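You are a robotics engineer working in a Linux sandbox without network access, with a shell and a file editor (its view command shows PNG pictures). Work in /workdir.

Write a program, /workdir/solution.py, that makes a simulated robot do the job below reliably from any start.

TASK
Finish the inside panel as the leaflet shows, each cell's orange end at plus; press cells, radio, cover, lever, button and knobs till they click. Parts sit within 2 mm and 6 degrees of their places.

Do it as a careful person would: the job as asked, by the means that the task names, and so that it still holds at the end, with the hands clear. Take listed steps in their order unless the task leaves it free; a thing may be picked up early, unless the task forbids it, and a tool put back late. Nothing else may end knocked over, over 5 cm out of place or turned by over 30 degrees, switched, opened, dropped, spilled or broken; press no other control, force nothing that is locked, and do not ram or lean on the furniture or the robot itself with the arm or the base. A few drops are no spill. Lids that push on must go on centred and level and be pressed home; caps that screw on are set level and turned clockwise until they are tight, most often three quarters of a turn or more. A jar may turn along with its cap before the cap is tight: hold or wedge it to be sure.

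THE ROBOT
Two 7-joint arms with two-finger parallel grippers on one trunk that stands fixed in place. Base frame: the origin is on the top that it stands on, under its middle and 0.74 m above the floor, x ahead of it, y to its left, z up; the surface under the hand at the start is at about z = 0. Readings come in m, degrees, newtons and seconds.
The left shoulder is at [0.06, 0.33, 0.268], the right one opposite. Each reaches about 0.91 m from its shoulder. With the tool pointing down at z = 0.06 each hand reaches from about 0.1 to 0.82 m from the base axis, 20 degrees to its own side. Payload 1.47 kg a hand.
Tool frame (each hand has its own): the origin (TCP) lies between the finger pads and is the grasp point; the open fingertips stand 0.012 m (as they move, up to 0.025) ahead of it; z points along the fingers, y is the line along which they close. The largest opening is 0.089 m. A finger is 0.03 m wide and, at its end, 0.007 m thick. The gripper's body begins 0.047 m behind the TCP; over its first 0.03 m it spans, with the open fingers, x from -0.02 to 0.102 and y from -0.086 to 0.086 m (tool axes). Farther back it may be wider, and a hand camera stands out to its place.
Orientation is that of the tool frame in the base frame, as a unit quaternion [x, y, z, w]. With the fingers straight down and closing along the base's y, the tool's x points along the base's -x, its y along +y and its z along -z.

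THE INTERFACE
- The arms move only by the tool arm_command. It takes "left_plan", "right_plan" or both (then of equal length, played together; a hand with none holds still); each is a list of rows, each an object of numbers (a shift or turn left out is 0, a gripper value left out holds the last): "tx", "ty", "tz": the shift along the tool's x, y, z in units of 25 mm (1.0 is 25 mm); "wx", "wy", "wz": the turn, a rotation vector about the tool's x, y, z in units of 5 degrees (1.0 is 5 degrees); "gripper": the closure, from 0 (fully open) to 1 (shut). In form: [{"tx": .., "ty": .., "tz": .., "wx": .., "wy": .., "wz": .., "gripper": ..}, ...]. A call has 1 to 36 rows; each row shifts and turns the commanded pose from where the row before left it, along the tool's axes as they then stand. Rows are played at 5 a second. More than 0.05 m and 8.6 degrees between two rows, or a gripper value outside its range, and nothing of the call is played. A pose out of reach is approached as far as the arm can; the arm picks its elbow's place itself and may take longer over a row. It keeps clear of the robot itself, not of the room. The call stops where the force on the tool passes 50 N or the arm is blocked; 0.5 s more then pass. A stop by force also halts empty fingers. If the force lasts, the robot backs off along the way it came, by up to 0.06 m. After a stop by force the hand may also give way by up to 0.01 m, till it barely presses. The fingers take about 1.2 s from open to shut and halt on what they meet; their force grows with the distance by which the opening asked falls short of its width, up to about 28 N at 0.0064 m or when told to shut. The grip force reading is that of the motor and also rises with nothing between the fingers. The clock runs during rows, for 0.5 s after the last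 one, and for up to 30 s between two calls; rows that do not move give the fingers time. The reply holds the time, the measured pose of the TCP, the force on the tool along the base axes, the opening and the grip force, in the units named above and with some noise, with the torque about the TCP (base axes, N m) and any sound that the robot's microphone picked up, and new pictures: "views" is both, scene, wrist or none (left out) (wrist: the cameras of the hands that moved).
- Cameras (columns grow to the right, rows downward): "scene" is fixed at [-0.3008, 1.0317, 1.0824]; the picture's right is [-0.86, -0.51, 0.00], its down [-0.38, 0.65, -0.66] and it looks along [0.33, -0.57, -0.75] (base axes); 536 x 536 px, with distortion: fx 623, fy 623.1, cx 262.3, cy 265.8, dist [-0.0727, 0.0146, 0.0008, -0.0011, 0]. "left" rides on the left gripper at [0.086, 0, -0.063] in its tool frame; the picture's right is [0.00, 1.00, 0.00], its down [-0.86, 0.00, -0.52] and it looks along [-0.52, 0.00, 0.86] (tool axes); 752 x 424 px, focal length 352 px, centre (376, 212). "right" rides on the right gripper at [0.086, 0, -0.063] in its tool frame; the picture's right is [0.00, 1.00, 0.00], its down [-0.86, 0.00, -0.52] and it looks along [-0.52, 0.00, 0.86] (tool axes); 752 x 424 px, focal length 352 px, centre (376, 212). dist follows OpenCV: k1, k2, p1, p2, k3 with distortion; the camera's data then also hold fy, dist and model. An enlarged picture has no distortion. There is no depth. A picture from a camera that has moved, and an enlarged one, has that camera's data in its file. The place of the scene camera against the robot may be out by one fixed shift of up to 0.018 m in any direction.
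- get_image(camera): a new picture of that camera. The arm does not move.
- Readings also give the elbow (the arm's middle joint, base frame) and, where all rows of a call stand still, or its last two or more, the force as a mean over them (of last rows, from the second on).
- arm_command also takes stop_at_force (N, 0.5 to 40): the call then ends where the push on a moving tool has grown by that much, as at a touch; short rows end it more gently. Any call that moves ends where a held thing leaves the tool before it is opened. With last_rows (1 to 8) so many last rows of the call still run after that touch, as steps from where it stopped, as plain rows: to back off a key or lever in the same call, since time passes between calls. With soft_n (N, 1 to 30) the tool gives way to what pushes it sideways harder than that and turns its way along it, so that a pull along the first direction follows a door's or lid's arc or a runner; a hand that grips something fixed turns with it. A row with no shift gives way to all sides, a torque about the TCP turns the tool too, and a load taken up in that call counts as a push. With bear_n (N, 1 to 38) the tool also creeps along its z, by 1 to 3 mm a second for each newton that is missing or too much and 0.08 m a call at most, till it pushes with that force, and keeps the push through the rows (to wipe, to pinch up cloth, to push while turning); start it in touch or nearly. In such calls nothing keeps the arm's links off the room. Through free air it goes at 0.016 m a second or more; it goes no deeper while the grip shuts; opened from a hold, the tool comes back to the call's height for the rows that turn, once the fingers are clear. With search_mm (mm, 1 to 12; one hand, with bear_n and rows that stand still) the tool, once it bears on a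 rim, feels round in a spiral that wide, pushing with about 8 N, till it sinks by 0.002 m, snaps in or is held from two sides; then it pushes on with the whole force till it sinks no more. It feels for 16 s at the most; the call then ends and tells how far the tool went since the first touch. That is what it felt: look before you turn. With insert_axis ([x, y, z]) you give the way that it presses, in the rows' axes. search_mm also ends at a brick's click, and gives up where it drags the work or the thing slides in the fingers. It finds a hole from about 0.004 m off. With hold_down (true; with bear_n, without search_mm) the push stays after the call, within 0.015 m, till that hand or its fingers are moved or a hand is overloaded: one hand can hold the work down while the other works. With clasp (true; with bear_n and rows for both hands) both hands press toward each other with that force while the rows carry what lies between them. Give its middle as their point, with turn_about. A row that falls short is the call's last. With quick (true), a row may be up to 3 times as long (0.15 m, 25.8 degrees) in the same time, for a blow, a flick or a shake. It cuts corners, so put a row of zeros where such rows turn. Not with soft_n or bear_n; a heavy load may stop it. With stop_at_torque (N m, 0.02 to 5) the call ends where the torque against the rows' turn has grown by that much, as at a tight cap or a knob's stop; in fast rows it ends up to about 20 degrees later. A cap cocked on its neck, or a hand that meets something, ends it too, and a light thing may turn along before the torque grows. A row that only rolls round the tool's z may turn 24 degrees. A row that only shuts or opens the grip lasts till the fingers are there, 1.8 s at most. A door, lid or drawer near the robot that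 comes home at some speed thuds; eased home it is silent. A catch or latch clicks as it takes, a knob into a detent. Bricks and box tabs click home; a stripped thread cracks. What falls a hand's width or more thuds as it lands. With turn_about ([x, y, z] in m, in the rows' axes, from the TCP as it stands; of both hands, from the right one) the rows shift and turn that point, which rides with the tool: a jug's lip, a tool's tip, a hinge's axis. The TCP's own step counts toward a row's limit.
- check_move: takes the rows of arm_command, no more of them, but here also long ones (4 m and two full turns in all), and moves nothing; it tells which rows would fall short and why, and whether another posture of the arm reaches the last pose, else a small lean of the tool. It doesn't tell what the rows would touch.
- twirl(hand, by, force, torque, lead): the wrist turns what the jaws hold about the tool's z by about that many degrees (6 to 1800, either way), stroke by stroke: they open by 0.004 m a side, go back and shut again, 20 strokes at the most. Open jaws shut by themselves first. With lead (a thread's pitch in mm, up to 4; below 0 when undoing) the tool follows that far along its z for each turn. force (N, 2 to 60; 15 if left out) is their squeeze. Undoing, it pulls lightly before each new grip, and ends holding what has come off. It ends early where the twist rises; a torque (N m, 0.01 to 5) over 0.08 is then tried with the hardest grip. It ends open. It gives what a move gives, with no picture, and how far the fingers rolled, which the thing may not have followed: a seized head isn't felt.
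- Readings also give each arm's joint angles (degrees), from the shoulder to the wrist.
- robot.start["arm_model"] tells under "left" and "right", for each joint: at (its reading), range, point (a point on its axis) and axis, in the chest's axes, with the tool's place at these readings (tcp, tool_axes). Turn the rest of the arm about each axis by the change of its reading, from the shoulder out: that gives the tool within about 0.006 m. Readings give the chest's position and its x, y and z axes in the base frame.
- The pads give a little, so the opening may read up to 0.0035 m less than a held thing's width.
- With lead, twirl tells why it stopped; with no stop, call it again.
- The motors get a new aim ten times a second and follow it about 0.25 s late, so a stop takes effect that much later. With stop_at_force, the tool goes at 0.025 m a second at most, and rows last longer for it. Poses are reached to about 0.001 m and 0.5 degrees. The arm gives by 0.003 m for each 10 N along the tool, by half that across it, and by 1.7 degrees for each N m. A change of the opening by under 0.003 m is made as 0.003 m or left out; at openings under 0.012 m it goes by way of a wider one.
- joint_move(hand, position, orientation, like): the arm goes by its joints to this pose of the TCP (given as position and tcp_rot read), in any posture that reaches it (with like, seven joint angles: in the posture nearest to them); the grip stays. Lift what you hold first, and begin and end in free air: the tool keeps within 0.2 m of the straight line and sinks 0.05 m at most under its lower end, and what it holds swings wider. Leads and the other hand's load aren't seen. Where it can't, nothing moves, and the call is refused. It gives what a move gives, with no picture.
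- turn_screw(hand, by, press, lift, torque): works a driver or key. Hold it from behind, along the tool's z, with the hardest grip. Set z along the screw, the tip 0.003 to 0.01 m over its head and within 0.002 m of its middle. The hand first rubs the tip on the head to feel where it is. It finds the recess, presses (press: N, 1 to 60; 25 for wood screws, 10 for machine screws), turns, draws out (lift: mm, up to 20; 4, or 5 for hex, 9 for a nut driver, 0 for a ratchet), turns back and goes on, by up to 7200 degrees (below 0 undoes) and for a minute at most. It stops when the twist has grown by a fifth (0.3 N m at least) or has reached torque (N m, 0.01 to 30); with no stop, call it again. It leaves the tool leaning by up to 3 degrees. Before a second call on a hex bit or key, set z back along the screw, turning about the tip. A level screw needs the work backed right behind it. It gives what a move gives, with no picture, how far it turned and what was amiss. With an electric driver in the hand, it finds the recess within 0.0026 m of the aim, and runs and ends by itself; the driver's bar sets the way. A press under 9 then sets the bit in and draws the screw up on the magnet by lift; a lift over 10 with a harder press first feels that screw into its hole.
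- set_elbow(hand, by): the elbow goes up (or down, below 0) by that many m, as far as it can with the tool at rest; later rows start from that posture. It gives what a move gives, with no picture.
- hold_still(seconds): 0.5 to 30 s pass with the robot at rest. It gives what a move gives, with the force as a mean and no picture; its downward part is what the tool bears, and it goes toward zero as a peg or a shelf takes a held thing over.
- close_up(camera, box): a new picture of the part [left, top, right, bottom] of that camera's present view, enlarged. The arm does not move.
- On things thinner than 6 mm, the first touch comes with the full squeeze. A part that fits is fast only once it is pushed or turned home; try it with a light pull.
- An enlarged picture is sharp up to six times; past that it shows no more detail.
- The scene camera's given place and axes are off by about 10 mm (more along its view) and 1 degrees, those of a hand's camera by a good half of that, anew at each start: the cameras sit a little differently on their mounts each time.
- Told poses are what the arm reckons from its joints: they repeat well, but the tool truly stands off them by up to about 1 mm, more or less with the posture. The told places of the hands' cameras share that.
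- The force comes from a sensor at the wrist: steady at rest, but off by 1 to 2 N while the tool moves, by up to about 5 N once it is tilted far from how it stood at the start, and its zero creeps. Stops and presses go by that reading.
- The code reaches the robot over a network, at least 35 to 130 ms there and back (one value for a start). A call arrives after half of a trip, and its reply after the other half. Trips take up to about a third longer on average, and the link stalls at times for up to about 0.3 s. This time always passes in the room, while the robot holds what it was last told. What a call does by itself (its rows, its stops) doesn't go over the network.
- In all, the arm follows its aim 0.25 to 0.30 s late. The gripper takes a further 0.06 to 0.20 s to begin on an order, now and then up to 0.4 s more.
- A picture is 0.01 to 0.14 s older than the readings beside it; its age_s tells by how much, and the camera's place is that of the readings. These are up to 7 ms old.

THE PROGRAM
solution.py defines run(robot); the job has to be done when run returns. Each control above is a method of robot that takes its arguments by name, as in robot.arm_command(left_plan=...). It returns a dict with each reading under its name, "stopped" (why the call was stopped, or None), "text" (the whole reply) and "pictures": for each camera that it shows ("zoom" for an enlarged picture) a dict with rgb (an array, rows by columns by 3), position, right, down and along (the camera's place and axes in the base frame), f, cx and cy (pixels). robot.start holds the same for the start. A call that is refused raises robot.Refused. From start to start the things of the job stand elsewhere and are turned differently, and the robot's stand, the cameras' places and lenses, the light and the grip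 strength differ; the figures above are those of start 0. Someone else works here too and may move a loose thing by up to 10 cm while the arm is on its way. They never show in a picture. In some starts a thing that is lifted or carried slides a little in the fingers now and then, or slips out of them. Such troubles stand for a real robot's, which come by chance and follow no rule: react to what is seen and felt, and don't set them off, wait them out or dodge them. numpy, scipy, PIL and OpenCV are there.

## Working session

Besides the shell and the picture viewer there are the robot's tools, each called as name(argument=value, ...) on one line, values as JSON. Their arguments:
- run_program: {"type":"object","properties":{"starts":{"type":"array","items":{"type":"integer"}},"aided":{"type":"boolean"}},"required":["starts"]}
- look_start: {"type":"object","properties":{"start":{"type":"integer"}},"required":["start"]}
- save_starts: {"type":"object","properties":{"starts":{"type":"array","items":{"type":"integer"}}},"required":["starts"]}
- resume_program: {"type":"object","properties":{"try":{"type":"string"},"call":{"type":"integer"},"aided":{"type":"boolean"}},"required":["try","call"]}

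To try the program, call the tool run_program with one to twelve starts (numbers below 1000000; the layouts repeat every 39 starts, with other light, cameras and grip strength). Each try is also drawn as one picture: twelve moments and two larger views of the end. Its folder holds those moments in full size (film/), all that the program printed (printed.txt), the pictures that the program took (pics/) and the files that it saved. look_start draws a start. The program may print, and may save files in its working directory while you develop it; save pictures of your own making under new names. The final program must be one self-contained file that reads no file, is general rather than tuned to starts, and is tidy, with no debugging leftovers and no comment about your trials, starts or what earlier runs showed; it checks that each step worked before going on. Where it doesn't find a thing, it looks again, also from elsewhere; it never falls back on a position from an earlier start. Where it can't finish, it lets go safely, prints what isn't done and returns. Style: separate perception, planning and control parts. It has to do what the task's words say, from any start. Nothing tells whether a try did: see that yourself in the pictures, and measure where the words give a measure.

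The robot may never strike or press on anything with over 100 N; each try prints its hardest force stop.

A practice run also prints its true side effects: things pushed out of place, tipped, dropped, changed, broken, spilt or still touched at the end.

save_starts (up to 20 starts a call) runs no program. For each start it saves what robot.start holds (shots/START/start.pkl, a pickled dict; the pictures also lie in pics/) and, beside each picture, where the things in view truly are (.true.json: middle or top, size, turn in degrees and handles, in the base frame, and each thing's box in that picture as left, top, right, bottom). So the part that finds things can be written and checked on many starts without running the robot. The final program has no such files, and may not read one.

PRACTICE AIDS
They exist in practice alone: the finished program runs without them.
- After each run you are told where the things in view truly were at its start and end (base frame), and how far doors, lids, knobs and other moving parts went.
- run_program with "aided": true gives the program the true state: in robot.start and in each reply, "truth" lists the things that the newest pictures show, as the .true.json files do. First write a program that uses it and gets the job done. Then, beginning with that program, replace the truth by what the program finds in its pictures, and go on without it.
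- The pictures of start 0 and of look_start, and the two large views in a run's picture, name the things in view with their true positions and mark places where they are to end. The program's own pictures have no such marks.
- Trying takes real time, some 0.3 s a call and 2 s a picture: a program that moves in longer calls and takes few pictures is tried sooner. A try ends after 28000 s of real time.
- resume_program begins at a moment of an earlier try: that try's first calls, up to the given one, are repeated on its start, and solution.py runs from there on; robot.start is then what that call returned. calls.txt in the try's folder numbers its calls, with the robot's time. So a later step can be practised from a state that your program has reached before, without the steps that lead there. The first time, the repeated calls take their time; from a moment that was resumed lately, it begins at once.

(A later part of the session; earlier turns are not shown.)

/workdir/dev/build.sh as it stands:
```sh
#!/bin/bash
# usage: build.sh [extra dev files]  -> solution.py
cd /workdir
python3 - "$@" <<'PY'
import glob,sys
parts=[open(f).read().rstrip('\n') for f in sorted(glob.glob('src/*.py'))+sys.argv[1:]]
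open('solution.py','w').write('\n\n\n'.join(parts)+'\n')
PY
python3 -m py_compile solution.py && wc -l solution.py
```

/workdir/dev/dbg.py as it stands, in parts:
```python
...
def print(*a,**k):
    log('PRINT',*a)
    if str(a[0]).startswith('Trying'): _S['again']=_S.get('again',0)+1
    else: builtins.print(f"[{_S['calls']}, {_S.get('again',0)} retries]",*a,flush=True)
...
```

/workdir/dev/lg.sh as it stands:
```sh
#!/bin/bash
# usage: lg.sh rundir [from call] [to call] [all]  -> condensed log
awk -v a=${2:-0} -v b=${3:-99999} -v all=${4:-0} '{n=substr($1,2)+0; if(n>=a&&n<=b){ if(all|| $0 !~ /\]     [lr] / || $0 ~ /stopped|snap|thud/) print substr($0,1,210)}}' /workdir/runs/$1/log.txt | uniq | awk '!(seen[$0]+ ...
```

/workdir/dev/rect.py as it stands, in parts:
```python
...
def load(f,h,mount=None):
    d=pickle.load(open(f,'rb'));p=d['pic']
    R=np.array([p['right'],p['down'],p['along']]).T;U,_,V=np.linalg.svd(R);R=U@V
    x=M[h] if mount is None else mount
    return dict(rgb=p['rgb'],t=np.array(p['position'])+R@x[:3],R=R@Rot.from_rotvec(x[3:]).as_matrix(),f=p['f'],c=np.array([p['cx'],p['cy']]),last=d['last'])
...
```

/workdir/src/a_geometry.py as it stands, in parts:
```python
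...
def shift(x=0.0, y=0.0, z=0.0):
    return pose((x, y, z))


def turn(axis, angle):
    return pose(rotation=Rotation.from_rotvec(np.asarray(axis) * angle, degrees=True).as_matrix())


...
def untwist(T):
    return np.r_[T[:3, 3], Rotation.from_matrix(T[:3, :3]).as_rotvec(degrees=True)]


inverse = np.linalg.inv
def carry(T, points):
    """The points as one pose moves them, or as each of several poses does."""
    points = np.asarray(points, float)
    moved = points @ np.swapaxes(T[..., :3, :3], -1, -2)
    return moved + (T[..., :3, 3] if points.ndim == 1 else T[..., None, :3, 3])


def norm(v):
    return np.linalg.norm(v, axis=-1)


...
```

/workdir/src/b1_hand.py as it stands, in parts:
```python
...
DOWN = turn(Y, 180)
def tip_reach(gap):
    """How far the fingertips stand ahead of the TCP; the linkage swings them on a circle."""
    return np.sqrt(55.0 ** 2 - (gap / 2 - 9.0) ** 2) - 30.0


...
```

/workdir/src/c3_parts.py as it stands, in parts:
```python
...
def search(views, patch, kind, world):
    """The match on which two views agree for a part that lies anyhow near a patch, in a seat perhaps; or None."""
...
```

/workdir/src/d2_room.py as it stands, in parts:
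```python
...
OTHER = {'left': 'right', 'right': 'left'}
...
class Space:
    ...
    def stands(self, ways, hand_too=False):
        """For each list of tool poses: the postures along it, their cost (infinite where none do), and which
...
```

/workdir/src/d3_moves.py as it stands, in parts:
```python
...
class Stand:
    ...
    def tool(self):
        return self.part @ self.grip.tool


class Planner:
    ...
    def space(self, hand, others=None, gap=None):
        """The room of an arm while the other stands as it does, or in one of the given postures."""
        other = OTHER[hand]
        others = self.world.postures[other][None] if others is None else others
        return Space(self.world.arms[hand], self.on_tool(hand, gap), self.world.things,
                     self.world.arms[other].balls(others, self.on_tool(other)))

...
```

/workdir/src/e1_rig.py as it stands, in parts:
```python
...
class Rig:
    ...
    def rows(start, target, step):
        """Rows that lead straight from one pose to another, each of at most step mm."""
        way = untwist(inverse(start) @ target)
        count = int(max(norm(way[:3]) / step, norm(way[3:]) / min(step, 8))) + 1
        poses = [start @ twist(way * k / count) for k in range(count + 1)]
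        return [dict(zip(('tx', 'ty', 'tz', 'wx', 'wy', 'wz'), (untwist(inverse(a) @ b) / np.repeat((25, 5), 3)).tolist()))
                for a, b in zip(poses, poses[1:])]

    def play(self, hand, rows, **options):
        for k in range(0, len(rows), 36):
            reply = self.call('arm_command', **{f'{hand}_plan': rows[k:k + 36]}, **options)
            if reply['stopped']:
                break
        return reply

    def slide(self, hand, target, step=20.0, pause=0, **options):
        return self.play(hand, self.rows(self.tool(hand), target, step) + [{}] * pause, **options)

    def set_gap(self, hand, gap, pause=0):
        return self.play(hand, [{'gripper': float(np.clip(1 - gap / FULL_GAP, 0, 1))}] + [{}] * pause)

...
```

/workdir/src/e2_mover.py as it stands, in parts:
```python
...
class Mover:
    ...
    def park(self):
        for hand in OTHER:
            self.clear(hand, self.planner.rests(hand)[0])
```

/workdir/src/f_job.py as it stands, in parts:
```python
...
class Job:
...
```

```bash
cd /workdir; ls runs/026_start80 | grep -v '^[vs][0-9]'; grep -nE "5[34](\.[0-9])? N|hardest" runs/026_start80/*.txt runs/026_start83/*.txt | cut -c1-250 | head; dev/lg.sh 026_start80 66 76 1 | cut -c1-200; echo; dev/lg.sh 026_start83 298 330 1 | cut -c1-200
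```

```text
calls.txt
film
film.png
log.txt
pics
printed.txt
solution.py
[66 150.0]     r joint_move p [272.1 211.1 106.6] gap 10.0 F [ 0.7 -0.2  0.5]   
[67 151.2]     r rows3  p [273.3 211.2  92.5] gap 10.0 F [ 0.8 -0.4  0. ]   
[69 151.2]   in hand radio [ 0.2  0.1 -0.2  0.  -0.2 -0.1] sup 0.83 0.82
[69 151.2]   socket housing moved [-0.1 -1.1  0.   0.   0.   0.1] sup [0.65, 0.65] base [-0.  0.  0. -0. -0. -0.] at [270.7 210.1  20. ]
[70 153.6]     r rows3  p [272.5 210.4  78.7] gap 10.0 F [ 0.9 -0.6  0.3]   
[71 154.7]     r rows2  p [271.2 210.   78.7] gap 10.0 F [0.8 0.  0.2]   
[72 156.7]     r rows14 stop_at_force=6 p [271.9 210.2  73.8] gap 10.0 F [ 0.5 -0.5  0.2] stopped in row 7 (  
[73 160.1]     r rows4 bear_n=6 search_mm=3.5 p [271.7 209.7  65.7] gap 10.0 F [0.9 0.3 1.1] stopped in row 4 (right hand): it sank and bears again, or is held from two sides; the com  manded pose is 
[74 162.4]     r rows8 stop_at_force=18 p [271.5 210.8  60.6] gap 10.0 F [-1.9 -7.  14.1]  snap 
[74 162.4]   lowered to -0.5
[75 164.0]     r grip 0.84 p [271.4 210.4  60.5] gap 14.0 F [ 0.7 -0.2  0.4]   
[76 165.7]     r rows5  p [271.5 210.  108.7] gap 14.0 F [ 0.4 -0.4 -0.1]   
[76 165.7] ADVANCE carrier
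[76 165.7]   plan_look 1s right cost 3.8 tilt 5 w 88.8 open 89 short 0.0 grip [411.1 209.8 179.4 172.5 -46.2   7.5]

[298 616.6]   in hand lever [-0.2  0.2  0.2  0.1  0.2  0.1] sup 0.6 0.7
[298 616.6] ADVANCE lever
[298 616.6]   plan_put 0s right cost 0.0 tilt 0 w 34.8 open 39 short 0 grip [ -0.    0.3  46.3 127.2 127.   -0.2]
[299 619.5]     r joint_move p [322.2 276.8 156.5] gap 34.8 F [-0.5  0.2 -0.3]   
[300 620.6]     r joint_move p [269.2 162.8 136.8] gap 34.8 F [-0.2  0.3 -0.1]   
[301 622.0]     r rows3  p [271.  163.7 122. ] gap 34.8 F [-0.4  0.1 -0.2]   
[303 622.0]   in hand lever [-0.2  0.  -0.3 -0.4 -1.5 -0.3] sup 0.54 0.63
[303 622.0]   socket housing moved [ 0.1  0.1  0.   0.   0.  -0.7] sup [0.43, 0.49] base [-0.2  0.1  0.   0.  -0.   0.1] at [269.7 163.2  43. ]
[304 625.5]     r rows3  p [269.3 162.6 109.1] gap 34.8 F [-0.3  0.1 -0.1]   
[305 626.5]     r rows2  p [270.2 163.8 108.6] gap 34.8 F [-0.2  0.3 -0.2]   
[306 628.5]     r rows16 stop_at_force=6 p [270.4 164.5 105.9] gap 34.8 F [-0.2  0.   1. ] stopped in row 7 (  
[307 645.7]     r rows4 bear_n=6 search_mm=3.5 p [270.4 163.4 105.8] gap 34.8 F [0.2 0.3 6.3]   
[308 647.7]     r rows6  p [268.4 162.4 131.9] gap 34.8 F [-0.4  0.3 -0.3]   
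[308 647.7] PRINT Trying again: the lever did not find its socket.
[308 647.7] ADVANCE lever
[308 647.7]   plan_put 0s right cost 0.2 tilt 1 w 34.8 open 39 short 0 grip [   0.1    0.    46.  -126.9 -126.1   -1.1]
[309 648.7]     r joint_move p [270.3 162.7 135.9] gap 34.8 F [-0.5  0.3 -0.3]   
[310 649.9]     r rows3  p [270.4 162.7 122.3] gap 34.8 F [-0.5  0.3  0. ]   
[312 649.9]   in hand lever [-0.1 -0.   0.5  0.3  1.   0.4] sup 0.54 0.69
[312 649.9]   socket housing moved [ 0.2 -0.2  0.   0.  -0.   0.8] sup [0.51, 0.57] base [ 0.1 -0.1  0.   0.  -0.   0.4] at [270.2 162.7  43. ]
[313 653.2]     r rows3  p [269.8 163.8 109.7] gap 34.8 F [-0.4  0.4 -0.2]   
[314 654.2]     r rows2  p [270.2 162.6 109.5] gap 34.8 F [-0.6  0.3 -0.1]   
[315 657.9]     r rows16 stop_at_force=6 p [270.2 162.2  90.3] gap 34.8 F [-0.8 -0.9  1.1] stopped in row 16   
[316 660.0]     r rows6 stop_at_force=18 p [270.3 162.3  90.2] gap 34.8 F [-1.3 -2.2  2.1] stopped in row 6 (  
[316 660.0]   lowered to 0.65
[317 661.2]     r grip 0.56 p [270.1 163.7  90.2] gap 39.2 F [-0.4  0.6  0.7]   
[318 663.0]     r rows5  p [270.1 163.1 145.5] gap 39.2 F [-0.5  0.4  0.5]   
[318 663.0]   plan_press 0s right cost 0.0 tilt 0 w 0.0 open 0 short 0.0 grip [   0.    -0.    24.3 -180.     0.     0. ]
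[319 664.8]     r grip 1.00 p [270.2 163.1 145.3] gap 0.0 F [-0.4  0.3  0.5]   
[320 667.4]     r joint_move p [270.1 162.5 128.9] gap 0.0 F [-0.3  0.4  0.8]   
[321 668.6]     r rows3  p [270.4 162.4 105.5] gap 0.0 F [-0.5  0.3  0.8]   
[322 670.9]     r rows8 stop_at_force=14 p [270.7 162.8  99.6] gap 0.0 F [-0.7 -0.4  2.4] stopped in row 8 (  
[323 673.4]     r rows8 stop_at_force=28 p [270.4 162.5  98.3] gap 0.0 F [-0.8 -0.4  2. ] stopped in row 8 ( snap 
[324 675.1]     r rows5  p [270.4 162.8 154. ] gap 0.0 F [-0.5  0.4  0.5]   
[324 675.1]   pressed; clicks 1
[324 675.1] ADVANCE button
[324 675.1]   plan_look 1s left cost 5.3 tilt 10 w 88.8 open 89 short 0.0 grip [249.9 450.5 165.1 170.8  45.8 -14.9]
[325 678.4]     r joint_move p [ 602.4 -388.8  292.2] gap 0.0 F [-0.1  0.6  0.5]   
[326 681.5]     r joint_move p [ 105.4 -831.3  366.3] gap 0.0 F [-0.4  0.4  0.7]   
[327 683.5]     l joint_move p [250.7 450.4 164.7] gap 88.8 F [ 1.2 -0.8 -0.2]   
[328 683.5]   recognise 11s [185. 413.] [26. 26.] ['thumb knob', 'button', 'privacy knob'] -> ('button', 0.86, False, array([185.7, 411.5,   7.2]), 0, None)
[328 683.5]   plan_take 37s left cost 21.9 tilt 0 w 20.6 open 35 short 0.0 grip [  -0.    -0.    32.5 -166.3  -68.9   -0. ]
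[329 716.0]     l grip 0.61 p [249.6 450.4 164.7] gap 34.1 F [ 1. -1.  0.]   
[330 718.7]     l joint_move p [365.3 597.2 219.9] gap 34.1 F [ 1.5 -0.2  0.1]   
```

```bash
cd /workdir; dev/lg.sh 026_start78 372 392 1 | cut -c1-260; echo; dev/lg.sh 026_start80 250 275 1 | cut -c1-200
```

```text
[372 797.5]     l rows16 stop_at_force=6 p [220.3 208.3  86.6] gap 34.8 F [ 0.4  0.  -0.4] stopped in row 16   
[373 799.3]     l rows6 stop_at_force=18 p [219.7 208.6  85.7] gap 34.8 F [ 0.4  0.2 -2.8] stopped in row 6 ( snap 
[373 799.3]   lowered to 0.79
[374 800.5]     l grip 0.56 p [220.3 208.2  86.7] gap 39.1 F [ 0.1  0.  -0.9]   
[375 802.2]     l rows5  p [219.5 202.6 141.4] gap 39.1 F [ 0.   0.1 -0.8]   
[375 802.2] ADVANCE button
[375 802.2]   plan_look 1s left cost 5.2 tilt 5 w 88.8 open 89 short 0.0 grip [  26.   171.3  269.3  124.7 -124.7    5.4]
[376 804.6]     l grip 0.00 p [219.4 202.7 141. ] gap 88.7 F [ 0.1  0.  -0.8]   
[377 806.5]     l joint_move p [ 26.4 171.2 269.4] gap 88.7 F [ 0.1  0.  -0.7]   
[378 806.5]   recognise 10s [ 26. 249.] [26. 28.] ['thumb knob', 'button', 'privacy knob'] -> ('button', 0.99, False, array([ 26.3, 245.5,   7.3]), 0, None)
[378 806.5]   plan_take 29s left cost 10.6 tilt 30 w 20.6 open 35 short 0.0 grip [ -2.8  -4.8  30.6 -76.4 132.3  20.5]
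[379 838.1]     l grip 0.61 p [ 26.3 171.3 269.3] gap 34.0 F [ 0.   0.1 -0.7]   
[380 839.6]     l joint_move p [ 27.8 186.7 187.6] gap 34.0 F [ 0.1  0.1 -0.8]   
[381 841.0]     l joint_move p [  9.  214.1  82.2] gap 34.0 F [ 0.2  0.4 -0.9]   
[382 841.0]   confirm button [-1.5  0.4 -0.3 -0.4  0.2  0.2] 0.95 [ 24.8 245.9   7.1]
[383 842.8]     l rows3  p [ 14.4 225.5  62. ] gap 34.0 F [ 0.1  0.2 -0.9]   
[384 844.4]     l rows10 stop_at_force=6 p [ 17.4 232.   50.1] gap 34.0 F [ 0.2  0.3 -0.7]   
[385 845.2]     l grip 0.61 p [ 17.3 232.   50.2] gap 34.0 F [ 0.2  0.3 -0.8]   
[386 847.2]     l rows7  p [  2.6 206.1 127.5] gap 34.0 F [ 0.4  0.3 -0.9]   
[386 847.2] PRINT Trying again: the left hand did not arrive.
[386 847.2] ADVANCE button
[386 847.2]   plan_look 1s left cost 5.1 tilt 5 w 88.8 open 89 short 0.0 grip [ -14.1  178.6  269.3   87.8 -152.1    3.8]
[387 850.0]     l grip 0.00 p [  2.9 206.1 127.5] gap 88.7 F [ 0.1  0.2 -0.9]   
[388 851.6]     l joint_move p [-13.7 178.9 269.5] gap 88.7 F [ 0.2  0.1 -1. ]   
[389 851.6]   look round True [([25.0, 246.0], [25.0, 25.0])]
[390 851.6]   plan_look 1s left cost 6.7 tilt 10 w 88.8 open 89 short 0.0 grip [ 146.5  175.6  240.5 -170.8   45.8   14.9]
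[391 854.9]     l joint_move p [146.8 175.9 240.3] gap 88.7 F [ 0.1  0.  -0.7]   
[392 854.9]   search 10s [ 24.8 245.9   0. ] [25. 25.] button -> (0.86, array([ 27.1, 247.5,   7.2]), 0, None)
[392 854.9]   plan_take 25s None

[250 529.5]     r rows4  p [270.5 139.8 132. ] gap 0.0 F [ 1.3  0.1 -0.2]   
[250 529.5]   pressed; clicks 1
[250 529.5] ADVANCE cassette
[250 529.5]   plan_look 1s left cost 3.7 tilt 5 w 88.8 open 89 short 0.0 grip [ 455.3  541.9  179.4 -172.5  -46.2   -7.5]
[251 533.4]     r joint_move p [ 575.5 -416.   249.8] gap 0.0 F [ 0.9 -0.2  0.1]   
[252 536.4]     r joint_move p [ 105.3 -830.5  364.8] gap 0.0 F [ 0.7  0.  -0.1]   
[253 538.3]     l joint_move p [456.6 540.5 178.8] gap 88.7 F [-0.9 -0.8 -0.5]   
[254 538.3]   recognise 6s [426. 525.] [38. 40.] ['cassette'] -> ('cassette', 0.82, False, array([425.9, 525.7,   8.9]), 0, None)
[254 538.3]   plan_take 2s left cost 11.3 tilt 0 w 22.0 open 36 short 0.0 grip [  -0.    -0.    35.7 -178.5  -23.5   -0. ]
[255 548.8]     l grip 0.59 p [456.  541.7 179.1] gap 36.5 F [-0.8 -0.8 -0.5]   
[256 552.3]     l joint_move p [426.1 526.1  95.6] gap 36.5 F [-0.9 -0.5 -0.2]   
[257 552.3]   confirm cassette [-0.9  0.2 -0.1 -0.1  0.2 -0.5] 0.87 [425.  525.9   8.8]
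[258 554.5]     l rows4  p [425.1 525.1  71.5] gap 36.5 F [-1.  -0.6 -0.2]   
[259 557.1]     l rows10 stop_at_force=6 p [425.4 525.8  35.3] gap 36.5 F [-0.9 -0.5  0. ]   
[260 558.8]     l grip 1.00 p [425.4 525.8  35.4] gap 0.0 F [-0.7 -0.8  0. ]   
[261 560.3]     l grip 0.59 p [425.4 525.8  35.3] gap 36.0 F [-0.9 -0.7  0. ]   
[262 562.4]     l rows7  p [425.1 525.8 120.7] gap 36.0 F [-0.8 -0.7 -0.2]   
[262 562.4] PRINT Trying again: the fingers missed the cassette.
[262 562.4] ADVANCE cassette
[263 562.4]   look round False [([425.0, 452.0], [38.0, 40.0])]
[263 562.4]   plan_look 1s left cost 3.8 tilt 5 w 88.8 open 89 short 0.0 grip [ 395.7  468.9  179.4  -45.3 -169.2   -2. ]
[264 565.1]     l grip 0.00 p [425.3 525.9 120.3] gap 88.7 F [-0.9 -0.7 -0.2]   
[265 566.4]     l joint_move p [396.  468.7 179.7] gap 88.7 F [-0.9 -0.7 -0.1]   
[266 566.4]   look round True [([425.0, 452.0], [38.0, 40.0])]
[267 566.4]   plan_look 1s left cost 3.7 tilt 5 w 88.8 open 89 short 0.0 grip [ 441.9  481.3  179.4 -153.6  -88.7   -6.7]
[268 570.3]     l joint_move p [442.1 481.3 179.2] gap 88.7 F [-1.  -0.8 -0.1]   
[269 570.3]   search 17s [425. 452.   0.] [38. 40.] cassette -> (0.79, array([426.1, 450.9,   9. ]), 1, None)
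[269 570.3]   plan_look 1s left cost 3.7 tilt 5 w 88.8 open 89 short 0.0 grip [ 414.3  404.5  179.4 -172.5  -46.2   -7.5]
[270 589.7]     l joint_move p [414.8 404.3 179.7] gap 88.7 F [-0.8 -0.7  0.1]   
[271 589.7]   recognise 5s [385.  387.6] [ 41.6 107.8] ['lever'] -> ('lever', 0.82, False, array([387.2, 385.3,   9.7]), 20, None)
[271 589.7]   plan_take 1s left cost 11.3 tilt 1 w 22.0 open 36 short 0.0 grip [ -0.   -0.   35.7 -23.5 178.5   0. ]
[272 597.4]     l grip 0.59 p [414.2 404.9 179.5] gap 36.0 F [-0.7 -1.1 -0.4]   
[273 599.5]     l joint_move p [426.8 451.8  95.5] gap 36.0 F [-0.9 -1.1 -0.1]   
[274 599.5]   confirm cassette [ 0.3 -0.8 -0.1  0.  -0.5  0.6] 0.8 [426.3 450.    8.9]
[275 601.4]     l rows3  p [425.  450.4  71.9] gap 36.0 F [-1.1 -0.6 -0.2]   
```

```bash
cd /workdir; sed -n '380,388p' runs/026_start78/calls.txt | cut -c1-400; grep -n "force" runs/026_start80/calls.txt | head -3 | cut -c1-300; grep -nE "stop_at_force=40" runs/026_start8[03]/log.txt | cut -c1-200; ls dev; cat dev/t_self.py | head -40; cat runs/020*/solution.py | tail -60
```

```text
380 839.6 s joint_move
381 841.0 s joint_move
382 841.1 s close_up
383 842.8 s arm_command
384 844.4 s arm_command
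385 845.2 s arm_command
386 847.2 s arm_command
387 850.0 s arm_command
388 851.6 s joint_move
runs/026_start80/log.txt:449:[368 803.5]     r rows11 stop_at_force=40 p [270.1 262.6 106.2] gap 0.0 F [ 0.9 -1.6  3.9] stopped in row 10  snap 
runs/026_start83/log.txt:479:[389 847.0]     r rows10 stop_at_force=40 p [269.6 267.2  76.2] gap 0.0 F [0.3 1.  1. ] stopped in row 9 ( snap 
runs/026_start83/log.txt:511:[414 892.1]     r rows10 stop_at_force=40 p [270.5 217.7  76.5] gap 0.0 F [-0.7 -2.   5.2] stopped in row 8 ( snap 
ba.py
base.py
build.sh
cache_furn39.pkl
cache_furn43.pkl
cache_furn45.pkl
cache_furn47.pkl
cache_furn50.pkl
cache_furn57.pkl
cache_furn61.pkl
cache_furn64.pkl
cache_furn69.pkl
dbg.py
e1.py
e2.py
e3.py
e4.py
e5.py
e6.py
ed.py
fit_button.pkl
fit_carrier.pkl
fit_cass.pkl
fit_cell.pkl
fit_cover.pkl
fit_housing.pkl
fit_lever.pkl
fit_radio.pkl
fit_red.pkl
fit_spindle.pkl
fit_thumb.pkl
kin.py
lay0.png
lay20.png
layouts.py
leaf_all.png
leafrect.py
lg.sh
lib.py
m1.png
m2.png
mj.py
mont.py
mount0.pkl
mounts.pkl
ortho.py
p1.txt
p2.txt
param.py
rect.py
t1.py
t_arm.py
t_cal.py
t_case.py
t_fine.py
t_fing.py
t_furn.py
t_guess.py
t_patch.py
t_plan.py
t_rest.py
t_self.py
t_self2.py
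truth.py
x0.py
x1.py
x2.py
exec(open('/workdir/dev/lib.py').read());import re
W=World(loadp('shots/0/start.pkl'))
for r in loadp(sys.argv[1]):
    h=r['hand'];o=OTHER[h];c,ra,l=W.arms[h].balls(r['postures'][h][None],hand_balls(r['gaps'][h]));c=c[0]
    c2,r2,l2=W.arms[o].balls(r['postures'][o][None],hand_balls(r['gaps'][o]));c2=c2[0]
    D=norm(c[:,None]-c2)-ra[:,None]-r2;i,j=np.unravel_index(D.argmin(),D.shape);s=f'other {D.min():4.0f} {l[i]}-{l2[j]}'
    D=norm(c[:,None]-c)-ra[:,None]-ra;D[~(((l[:,None]<=2)&(l>=5))|((l[:,None]<=4)&(l==7)))]=999;i,j=np.unravel_index(D.argmin(),D.shape);s+=f' | self {D.min():4.0f} {l[i]}-{l[j]}'
    D=MAST.distance(c)-ra;D[l<2]=999;i=D.argmin();s+=f' | mast {D.min():4.0f} {l[i]} z{c[i,2]:.0f}'
    T=W.arms[h].tool(r['postures'][h]);why=' '.join(r['why']);m=re.search(r'\(row \d+: ([^;]*)',why)
    print(h[0],r['kind'],s,'| slack',round(W.arms[h].slack(r['postures'][h])),'tilt',round(tilt_of(-T[:3,2])),'r',round(norm(T[:2,3]-W.arms[h].foot[:2])),m.group(1) if m else why[:90])
        return F.pose
    def exchange(s,h,seat):
        g,t=s.P.plan_exchange(h,seat);o=t.hand;L=s.W.loads[h];print('EXCHANGE',untwist(g.part),'taker',t.grip.width,untwist(t.grip.tool))
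        s.stand(g);s.gap(o,t.opened);s.stand(t);s.R.play(o,[{}])
        part=s.inhand(h,o);T=part@t.grip.tool
        s.slide(o,T@shift(z=-25));s.slide(o,T,stop_at_force=8,step=4);s.gap(o,0);print('giver F',s.R.force(h))
        s.W.loads[o]=Load(L.kind,inverse(s.R.tool(o))@part,t.grip.width);s.W.loads[h]=None
        s.gap(h,g.opened);s.slide(h,s.R.tool(h)@shift(z=-APPROACH));s.inhand(o);return o
    def hover(s,h,seat):
        st=s.P.plan_put(h,seat);L=s.W.loads[h];k=L.kind;s.stand(st)
        rel=inverse(s.W.housing.pose)@st.part;H=s.W.housing.pose
        for up in(k.lead+14,):
            s.slide(h,shift(z=up)@H@rel@inverse(L.in_tool),pause=2)
            v=s.look(h,np.r_[carry(s.R.tool(h)@L.in_tool,k.shape.corners),carry(H@rel,k.shape.corners),carry(H,block((-35,35),(rel[1,3],),(0,)))],'hover_'+k.name[:4],6)
            F=s.fit(v,k.shape,v.tool@L.in_tool,[1,.5,1,.5,3,2],2,frame=v.tool@shift(z=20));L.in_tool=inverse(v.tool)@F.pose
            v.blockers.append((k.shape,F.pose))
            H=s.fit(v,HOUSING,H,[2,2,.7,.1,.1,.4],3,frame=H@shift(y=rel[1,3])).pose
        s.part=H@rel;T=shift(z=k.lead+3)@s.part@inverse(L.in_tool);s.slide(h,T,pause=1,step=10);s.slide(h,T,pause=1)
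        s.H=H
    def height(s,h): return (inverse(s.H)@s.R.tool(h)@s.W.loads[h].in_tool)[:3,3]
    def push(s,h,forces,depth=45):
        for f in forces:
            o=s.slide(h,shift(z=-depth if f==forces[0] else -15)@s.R.tool(h),f'push {f}',step=2,stop_at_force=f)
            print('     part at',s.height(h) if s.W.loads[h] else None,'tip z',s.R.tool(h)[2,3]-tip_reach(s.W.gaps[h])-s.H[2,3])
    def leave(s,h,by=6):
        L=s.W.loads[h];T=s.R.tool(h)@L.in_tool;s.gap(h,L.width+by);s.W.loads[h]=None
        th=Thing(L.kind.shape,T,L.kind,True);s.W.things.append(th)
        s.slide(h,shift(z=55)@s.R.tool(h),pause=1)
        v=s.look(h,carry(T,th.shape.corners),'after_'+L.kind.name[:4],12,[th]);cv2.imwrite(v.name+'.png',draw(v,th.shape,T));return th
    def save(s): pickle.dump(dict(things=[(t.kind.name,t.pose,t.home) for t in s.W.things if t.kind]),open('state.pkl','wb'))


def run(robot):
    import json,traceback,re
    x=X_(robot,json.load(open('/workdir/shots/0/pics/000_scene.true.json'))['things']);W=x.W;P=x.P
    rnd=np.random.default_rng(2);recs=[]
    h='right';o='left';A=W.arms[h]
    x.goto(o,P.rests(o)[1])
    def row(a,b): return dict(zip(('tx','ty','tz','wx','wy','wz'),(untwist(inverse(a)@b)/np.repeat((25,5),3)).tolist()))
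    for kind,goal,place,bs in(('other',W.arms[o].foot,(150,150,150),(-115,-10)),('mast',np.zeros(3),(220,0,150),(-90,60))):
        paths,c=P.space(h).stands([[shift(*place)@turn(Z,-90 if kind=='other' else 0)@turn(X,180)]],True);x.goto(h,paths[0,0]);print(W.postures[h])
        if kind=='mast':
            x.R.set_gap(h,88)
            for k,(yaw,p) in enumerate(((0,(230,0,150)),(-60,(120,-150,150)))):
                x.slide(h,shift(*p)@turn(Z,yaw)@turn(X,180));v=x.look(h,None,'mast');cv2.imwrite(v.name+'.png',v.rgb[:,:,::-1])
            x.slide(h,shift(*place)@turn(X,180))
        for gap in(12,36):
            x.R.set_gap(h,gap);t0=time.time()
            for n in range(70 if kind=='other' else 35):
                b=rnd.uniform(*bs);d=turn(Z,b)[:3,0]
                R=turn(np.cross(Z,turn(Z,b+rnd.normal(0,30))[:3,0]),rnd.choice([0,15,30,30,45,45,60]))@turn(Z,b+rnd.choice([0,0,0,180,180,90,-90])+rnd.normal(0,15))@turn(X,180)
                T0=shift(*(goal+d*185+Z*rnd.uniform(4,20)))@R@shift(z=-tip_reach(gap))
                Ts=[x.R.tool(h),T0]+[shift(*(-d*4*k))@T0 for k in range(1,35)]
                try: rep=robot.check_move(right_plan=[row(a,c) for a,c in zip(Ts,Ts[1:])])
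                except Exception as e: print(e);continue
                m=re.search(r'\(row (\d+): ([^;]*); short by ([\d.]+)',rep['text'])
                if m:
                    k=int(m.group(1));recs.append(dict(kind=kind,gap=W.gaps[h],k=k,T=shift(*(d*float(m.group(3))*1000))@Ts[k],why=m.group(2),text=rep['text'],postures=dict(W.postures)))
                else: print(rep['text'])
            print(kind,gap,time.time()-t0,flush=True);pickle.dump(recs,open('recs.pkl','wb'))
```

```bash
cd /workdir; cat dev/lib.py | head -40; python3 - <<'EOF'
import pickle,glob,collections,re
r=pickle.load(open(glob.glob('/workdir/runs/020*/recs.pkl')[0],'rb'))
print(len(r));print(r[0]['text']);print(r[5]['text']);print(r[150]['text'])
print(collections.Counter(x['why'] for x in r))
print(collections.Counter(re.sub(r'[-\d.]+','#',x['text'].split(').')[-1])[:200] for x in r))
EOF
```

```text
import pickle,glob,sys,os,time
for _f in sorted(glob.glob('/workdir/src/*.py')): exec(compile(open(_f).read(),_f,'exec'))
np.set_printoptions(precision=2,suppress=True,linewidth=170)
def loadp(f): return pickle.load(open(f,'rb'))
def draw(view,shape,T,im=None,col=(0,255,0),sc=1,gamma=.7):
    if im is None:
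        im=(255*(view.rgb/255.)**gamma).astype(np.uint8)[:,:,::-1].copy()
        if sc!=1: im=cv2.resize(im,None,fx=sc,fy=sc,interpolation=cv2.INTER_CUBIC)
    i,rim=shape.seen_from(carry(inverse(T),view.eye));P=carry(T,shape.points[i]);P=P[~view.blocked(P)]
    for u in (view.project(P)+.5)*sc-.5:
        u=np.round(u).astype(int)
        if 0<=u[0]<im.shape[1] and 0<=u[1]<im.shape[0]: im[u[1],u[0]]=col
    return im
def tile(ims,cols,out='/workdir/dev/m1.png'):
    H=max(i.shape[0] for i in ims);W=max(i.shape[1] for i in ims);rows=-(-len(ims)//cols)
    M=np.zeros((rows*H,cols*W,3),np.uint8)
    for k,im in enumerate(ims): M[k//cols*H:k//cols*H+im.shape[0],k%cols*W:k%cols*W+im.shape[1]]=im
    cv2.imwrite(out,M)
def label(im,t): cv2.putText(im,str(t),(3,14),0,.45,(0,255,255),1);return im
def vload(f):
    d=loadp(f if f.endswith('pkl') else glob.glob(f+'*.pkl')[0]);v=View.__new__(View)
    v.tool,v.pose,v.focal,v.centre,v.rgb=d['tool'],d['pose'],d['focal'],d['centre'],d['rgb'];v.size=np.array(v.rgb.shape[1::-1])
    v.hand=d['hand'];v.readings=d['readings']
    v.blockers=[(finger_shape(round(1000*d['readings'][v.hand+'_finger_gap'])),v.tool)];return v
def refine(fn,p,V,Ts,fixed=(),rounds=4,spread=(1,1,1,.25,.25,.25),first=2.5):
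    p=dict(p);S=fn(p);keys=[k for k in p if k not in fixed]
    def merit(S,sg):
        tot=0;n=0
        for v,T in zip(V,Ts):
            e=edge_evidence(v,S,T,T,1.2,900)
            if e: tot+=(e[2]*np.exp(-.5*(e[1]/np.hypot(sg,.5*e[3])[:,None])**2)).max(1).mean();n+=1
        return tot/n
    for r in range(rounds):
        Ts=[fit_shape([(v,S)],T,spread,frame=T@shift(*S.middle),reach=first if r==0 else .8).pose for v,T in zip(V,Ts)]
        for k in keys:
            st=[.5,.25,.12,.06][r];sg=[.25,.15,.1,.08][r]
            c=[p[k]+d*st for d in((0,-1,1,-2,2)+((-3,3,-4,4,-6,6) if r==0 else ())) if p[k]+d*st>0 or p[k]<=0]
            m=[merit(fn({**p,k:x}),sg) for x in c];m[0]+=.0015
            p[k]=c[int(np.argmax(m))]
        S=fn(p)
210
right hand would fall short: row 29, 30, 31, 32, 33, 34, 35 (row 29: the arm would meet the robot's body; short by 0.006 m and 0.0 degrees; no clear posture reaches the last pose from here)
right hand would fall short: row 1, 2, 3, 4, 5, 6, 7, 8, 9, 10, 11, 12, 13, 14, 15, 16, 17, 18, 19, 20, 21, 22, 23, 24, 25, 26, 27, 28, 29, 30, 31, 32, 33, 34, 35 (row 1: the arm would meet the other arm; short by 0.177 m and 118.0 degrees; no clear posture reaches the last pose from here)
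right hand would fall short: row 1, 2, 3, 4, 5, 6, 7, 8, 9, 10, 11, 12, 13, 14, 15, 16, 17, 18, 19, 20, 21, 22, 32, 33, 34, 35 (row 1: joint 4 at its end (1 is at the shoulder); short by 0.046 m and 8.0 degrees; no clear posture reaches the last pose from here)
Counter({"the arm would meet the robot's body": 159, 'the arm would meet the other arm': 36, 'joint 4 at its end (1 is at the shoulder)': 7, 'joint 7 at its end (1 is at the shoulder)': 6, 'the arm is stretched': 1, 'joint 4, 7 at its end (1 is at the shoulder)': 1})
Counter({"right hand would fall short: row #, #, #, #, #, #, #, #, #, #, #, #, #, #, #, #, #, #, #, #, #, #, #, #, #, #, #, #, #, #, #, #, #, #, # (row #: the arm would meet the robot's body; short by # m and #": 60, 'right hand would fall short: row #, #, #, #, #, #, #, #, #, #, #, #, #, #, #, #, #, #, #, #, #, #, #, #, #, #, #, #, #, #, #, #, #, #, # (row #: the arm would meet the other arm; short by # m and # de': 16, "right hand would fall short: row #, #, # (row #: the arm would meet the robot's body; short by # m and # degrees; no clear posture reaches the last pose from here)": 14, "right hand would fall short: row #, #, #, #, # (row #: the arm would meet the robot's body; short by # m and # degrees; no clear posture reaches the last pose from here)": 11, "right hand would fall short: row #, #, #, #, #, #, #, #, # (row #: the arm would meet the robot's body; short by # m and # degrees; no clear posture reaches the last pose from here)": 10, "right hand would fall short: row #, #, #, #, #, #, #, # (row #: the arm would meet the robot's body; short by # m and # degrees; no clear posture reaches the last pose from here)": 10, "right hand would fall short: row #, #, #, # (row #: the arm would meet the robot's body; short by # m and # degrees; no clear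 posture reaches the last pose from here)": 10, "right hand would fall short: row #, #, #, #, #, # (row #: the arm would meet the robot's body; short by # m and # degrees; no clear posture reaches the last pose from here)": 8, 'right hand would fall short: row #, #, #, #, #, #, #, #, #, #, #, #, #, #, #, #, #, #, #, #, #, #, #, #, #, #, #, #, #, #, #, #, #, #, # (row #: joint # at its end (# is at the shoulder); short by # m': 8, "right hand would fall short: row #, #, #, #, #, #, #, #, #, # (row #: the arm would meet the robot's body; short by # m and # degrees; no clear posture reaches the last pose from here)": 6, "right hand would fall short: row #, #, #, #, #, #, # (row #: the arm would meet the robot's body; short by # m and # degrees; no clear posture reaches the last pose from here)": 5, "right hand would fall short: row #, #, #, #, #, #, #, #, #, #, # (row #: the arm would meet the robot's body; short by # m and # degrees; no clear posture reaches the last pose from here)": 4, "right hand would fall short: row #, # (row #: the arm would meet the robot's body; short by # m and # degrees; no clear posture reaches the last pose from here)": 4, "right hand would fall short: row #, #, #, #, #, #, #, #, #, #, #, #, #, # (row #: the arm would meet the robot's body; short by # m and # degrees; no clear posture reaches the last pose from here)": 3, 'right hand would fall short: row #, #, #, #, #, #, #, #, #, #, #, #, #, #, #, #, #, #, #, #, #, #, #, #, #, #, #, #, #, #, #, # (row #: the arm would meet the other arm; short by # m and # degrees; no': 3, "right hand would fall short: row #, #, #, #, #, #, #, #, #, #, #, # (row #: the arm would meet the robot's body; short by # m and # degrees; no clear posture reaches the last pose from here)": 3, 'right hand would fall short: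 row #, #, #, #, #, #, #, #, #, #, #, #, #, #, #, #, #, #, #, #, #, #, #, #, #, #, #, #, #, #, # (row #: the arm would meet the other arm; short by # m and # degrees; no cl': 2, 'right hand would fall short: row #, #, #, #, #, #, #, #, #, #, #, #, #, #, #, #, #, # (row #: the arm would meet the other arm; short by # m and # degrees; no clear posture reaches the last pose from ': 2, 'right hand would fall short: row #, #, #, #, #, #, #, #, #, #, #, #, #, #, #, #, #, #, #, #, #, #, #, #, #, #, #, #, #, # (row #: the arm would meet the other arm; short by # m and # degrees; no clear': 2, "right hand would fall short: row #, #, #, #, #, #, #, #, #, #, #, #, #, #, #, # (row #: the arm would meet the robot's body; short by # m and # degrees; no clear posture reaches the last pose from her": 2, 'right hand would fall short: row #, #, #, #, #, #, #, #, #, #, #, #, #, # (row #: the arm would meet the other arm; short by # m and # degrees; no clear posture reaches the last pose from here)': 2, 'right hand would fall short: row #, #, #, #, #, #, #, #, #, #, #, #, #, #, #, #, # (row #: the arm would meet the other arm; short by # m and # degrees; no clear posture reaches the last pose from her': 2, 'right hand would fall short: row #, #, #, #, #, #, #, #, #, #, #, #, #, #, #, #, #, #, #, #, #, #, #, #, #, #, #, #, # (row #: the arm would meet the other arm; short by # m and # degrees; no clear po': 2, "right hand would fall short: row #, # (row #: the arm would meet the robot's body; short by # m and # degrees; no clear posture reaches the last pose from here; it does with the tool turned by [#, #, ": 2, 'right hand would fall short: row #, #, #, #, #, #, #, #, #, #, #, #, #, #, #, #, #, #, #, #, #, #, #, #, #, # (row #: the arm would meet the other arm; short by # m and # degrees;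 no clear posture rea': 1, "right hand would fall short: row #, #, #, #, #, #, #, #, #, #, #, #, #, #, #, #, #, #, #, #, #, #, #, #, #, # (row #: the arm would meet the robot's body; short by # m and # degrees; no clear posture ": 1, "right hand would fall short: row #, #, #, #, #, #, #, #, #, #, #, #, #, #, #, #, #, #, #, #, #, #, #, # (row #: the arm would meet the robot's body; short by # m and # degrees; no clear posture reache": 1, 'right hand would fall short: row #, #, #, #, #, #, #, #, #, #, #, #, #, #, #, #, #, #, # (row #: the arm would meet the other arm; short by # m and # degrees; no clear posture reaches the last pose fr': 1, 'right hand would fall short: row #, #, #, #, #, #, #, #, #, #, #, #, #, #, #, #, #, #, #, #, #, #, #, #, # (row #: the arm would meet the other arm; short by # m and # degrees; no clear posture reache': 1, 'right hand would fall short: row #, #, #, #, #, #, #, #, #, #, #, #, # (row #: the arm would meet the other arm; short by # m and # degrees; no clear posture reaches the last pose from here)': 1, "right hand would fall short: row #, #, #, #, #, #, #, #, #, #, #, #, # (row #: the arm would meet the robot's body; short by # m and # degrees; no clear posture reaches the last pose from here)": 1, 'right hand would fall short: row #, #, #, #, #, #, #, #, #, #, #, #, #, #, #, #, #, #, #, #, #, #, #, #, #, #, #, #, #, #, #, #, #, #, # (row #: the arm is stretched; short by # m and # degrees; no cl': 1, 'right hand would fall short: row #, #, #, #, #, #, #, #, #, #, #, #, #, #, #, #, #, #, #, #, #, #, #, #, #, #, #, # (row #: the arm would meet the other arm; short by # m and # degrees; no clear postu': 1, "right hand would fall short: row #, #, #, #, #, #, #, #, #, #, #, #, #, #, #, #, #, #, #, #, #, #, #, #, #, #, #, #, #, #, # (row #: the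 arm would meet the robot's body; short by # m and # degrees; no": 1, "right hand would fall short: row #, #, #, #, #, #, #, #, #, #, #, #, #, #, #, #, #, # (row #: the arm would meet the robot's body; short by # m and # degrees; no clear posture reaches the last pose fr": 1, 'right hand would fall short: row #, #, #, #, #, #, #, #, #, #, #, #, #, # (row #: joint # at its end (# is at the shoulder); short by # m and # degrees; no clear posture reaches the last pose from her': 1, 'right hand would fall short: row #, #, #, #, #, #, #, #, #, #, #, #, #, #, #, # (row #: joint #, # at its end (# is at the shoulder); short by # m and # degrees; no clear posture reaches the last pose': 1, 'right hand would fall short: row #, #, #, #, #, #, #, #, #, #, #, #, #, #, #, #, #, #, #, #, #, #, #, #, #, # (row #: joint # at its end (# is at the shoulder); short by # m and # degrees; no clear po': 1, "right hand would fall short: row #, #, #, #, #, #, #, #, #, #, #, #, #, #, #, #, #, #, #, #, #, #, #, #, #, #, #, #, # (row #: the arm would meet the robot's body; short by # m and # degrees; no clear": 1, 'right hand would fall short: row #, #, #, #, #, #, #, #, #, #, #, #, #, #, #, #, #, #, #, #, #, #, #, #, #, #, #, #, #, # (row #: joint # at its end (# is at the shoulder); short by # m and # degrees;': 1, 'right hand would fall short: row #, #, #, #, #, #, #, # (row #: joint # at its end (# is at the shoulder); short by # m and # degrees; no clear posture reaches the last pose from here)': 1, "right hand would fall short: row #, #, #, #, #, #, #, #, #, #, #, #, #, #, #, #, #, #, #, #, #, #, #, #, #, #, # (row #: the arm would meet the robot's body; short by # m and # degrees; no clear postu": 1, 'right hand would fall short: row #, #, #, #, #, #, #, #, #, #, #, #, #, #, #, #, #, #, #,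 #, # (row #: joint # at its end (# is at the shoulder); short by # m and # degrees; no clear posture reaches t': 1})
```

```bash
cd /workdir; cat > dev/x3.py <<'EOF'
def run(robot):
    import pickle,re,time
    np.set_printoptions(precision=2,suppress=True,linewidth=200,legacy='1.25')
    job=Job(robot);W,R,P,M=job.world,job.rig,job.planner,job.mover
    for hand in OTHER: R.slide(hand,shift(z=60)@R.tool(hand),step=40)
    M.park()
    out=open('out.txt','w');h='right';recs=[]
    def go(h,T):
        paths,c,_=P.space(h).stands([[T]],True);M.go(h,paths[0,0]);return paths[0,0]
    for place,yaw in (((270,-100,150),0),((270,200,150),90),((220,-300,150),40)):
        T=shift(*place)@turn(Z,yaw)@DOWN;q=go(h,T);cmd=W.arms[h].tool(q)
        def step(tag,d,n,pause=0,**o):
            nonlocal cmd
            new=shift(*d)@cmd;rows=R.rows(cmd,new,norm(np.array(d,float))/n+1e-6 if any(d) else 1)+[{}]*pause;cmd=new
            rep=R.play(h,rows,**o);e=R.tool(h)[:3,3]-cmd[:3,3]
            print(tag,d,len(rows),o,'err',e,'rot',untwist(R.tool(h)@inverse(cmd))[3:],rep['clock'],rep['stopped'] or '',file=out,flush=True)
        print('after joint_move',R.tool(h)[:3,3]-cmd[:3,3],file=out)
        step('still',(0,0,0),1);step('still',(0,0,0),1,5)
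        for k in range(3): step('down',(0,0,-12),2,1)
        step('still',(0,0,0),1,5)
        for d in ((1,0,0),(1,0,0),(-1,0,0),(0,1,0),(0,1,0),(0,-1,0),(.3,.3,0),(.3,.3,0)): step('side',d,1,1)
        for k in range(3): step('soft down',(0,0,-9),6,0,stop_at_force=6)
        for k in range(2): step('soft down',(0,0,-3),6,0,stop_at_force=6)
        for k in range(2): step('slow down',(0,0,-3),6,0)
        step('up',(0,0,20),2,1)
    M.park();h='left';foot=W.arms[h].foot;print(W.arms[h].limits.T,file=out)
    def row(a,b): return dict(zip(('tx','ty','tz','wx','wy','wz'),(untwist(inverse(a)@b)/np.repeat((25,5),3)).tolist()))
    b=-60;d=turn(Z,b)[:3,0]
    for gap in (35,14):
      R.set_gap(h,gap)
      for tilt in (15,30,38,45,55):
        for roll in (0,180):
          for off in ((0,) if gap==14 else (0,25,-25,50,-50)):
            if gap==14 and tilt in(15,38): continue
            Rm=turn(Z,b+off)@turn(Y,tilt)@turn(Z,roll)@turn(X,180)
            T0=shift(*(foot+d*200+Z*9))@Rm@shift(z=-tip_reach(gap))
            try:
                paths,c,_=P.space(h).stands([[shift(z=110)@T0]],True)
                if not np.isfinite(c[0]): print('no posture',gap,tilt,roll,off,file=out);continue
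                M.go(h,paths[0,0])
            except Setback as e: print(e,file=out);continue
            Ts=[R.tool(h),T0]+[shift(*(-d*4*k))@T0 for k in range(1,35)]
            rep=robot.check_move(left_plan=[row(a,c) for a,c in zip(Ts,Ts[1:])])
            m=re.search(r'\(row (\d+): ([^;]*); short by ([\d.]+)',rep['text'])
            if m:
                k=int(m.group(1));T=shift(*(d*float(m.group(3))*1000))@Ts[k]
                recs.append(dict(gap=gap,tilt=tilt,roll=roll,off=off,k=k,T=T,why=m.group(2),text=rep['text'],postures=dict(W.postures)))
                print(gap,tilt,roll,off,'row',k,'r',round(norm(carry(T,(0,0,tip_reach(gap)))[:2]-foot[:2])),m.group(2),file=out,flush=True)
            pickle.dump(recs,open('recs.pkl','wb'))
EOF
dev/build.sh dev/x3.py
```

```text
2473 solution.py
```

run_program(starts=[2])

```text
start 2: the program ran to its end; ended at 339 s after 183 calls; force stops 0; side effects: none; picture: runs/027_start2/film.png
truly, at the start (base frame, m): cell carrier middle [0.383, 0.226, 0.011], turned -137.0 degrees; return spring cassette middle [0.426, 0.526, 0.009], turned 61.0 degrees; lever spindle middle [0.126, 0.62, 0.025], turned -67.0 degrees; radio module middle [0.437, 0.074, 0.005], turned 44.0 degrees; alkaline cell middle [0.291, -0.02, 0.012], turned -103.0 degrees; alkaline cell middle [0.28, -0.066, 0.012], turned 77.0 degrees; alkaline cell middle [0.269, -0.113, 0.012], turned 77.0 degrees; alkaline cell middle [0.258, -0.16, 0.012], turned -103.0 degrees; cell cover middle [0.141, -0.02, 0.009], turned -89.0 degrees; paddle lever middle [0.386, 0.386, 0.01], turned -73.0 degrees; lever button middle [0.292, 0.766, 0.007], turned 123.0 degrees; thumb turn knob middle [0.173, 0.219, 0.013], turned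 -153.0 degrees; lever parts board middle [0.188, 0.565, 0.013], turned -67.0 degrees; inside panel leaflet middle [0.599, 0.272, 0.133], turned -86.0 degrees; cell board middle [0.274, -0.091, 0.005], turned -103.0 degrees; inside panel housing middle [0.27, 0.25, 0.022], turned -90.0 degrees
truly, at the end (base frame, m): cell carrier middle [0.383, 0.226, 0.011], turned -137.0 degrees; return spring cassette middle [0.426, 0.526, 0.009], turned 61.0 degrees; lever spindle middle [0.126, 0.62, 0.025], turned -67.0 degrees; alkaline cell middle [0.291, -0.02, 0.012], turned -103.0 degrees; alkaline cell middle [0.28, -0.066, 0.012], turned 77.0 degrees; alkaline cell middle [0.269, -0.113, 0.012], turned 77.0 degrees; alkaline cell middle [0.258, -0.16, 0.012], turned -103.0 degrees; cell cover middle [0.141, -0.02, 0.009], turned -89.0 degrees; paddle lever middle [0.386, 0.386, 0.01], turned -73.0 degrees; lever button middle [0.292, 0.766, 0.007], turned 123.0 degrees; thumb turn knob middle [0.173, 0.219, 0.013], turned -153.0 degrees; inside panel housing middle [0.27, 0.25, 0.022], turned -90.0 degrees; cell board middle [0.274, -0.091, 0.005], turned -103.0 degrees; inside panel leaflet middle [0.599, 0.272, 0.133], turned -86.0 degrees; lever parts board middle [0.188, 0.565, 0.013], turned -67.0 degrees
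```

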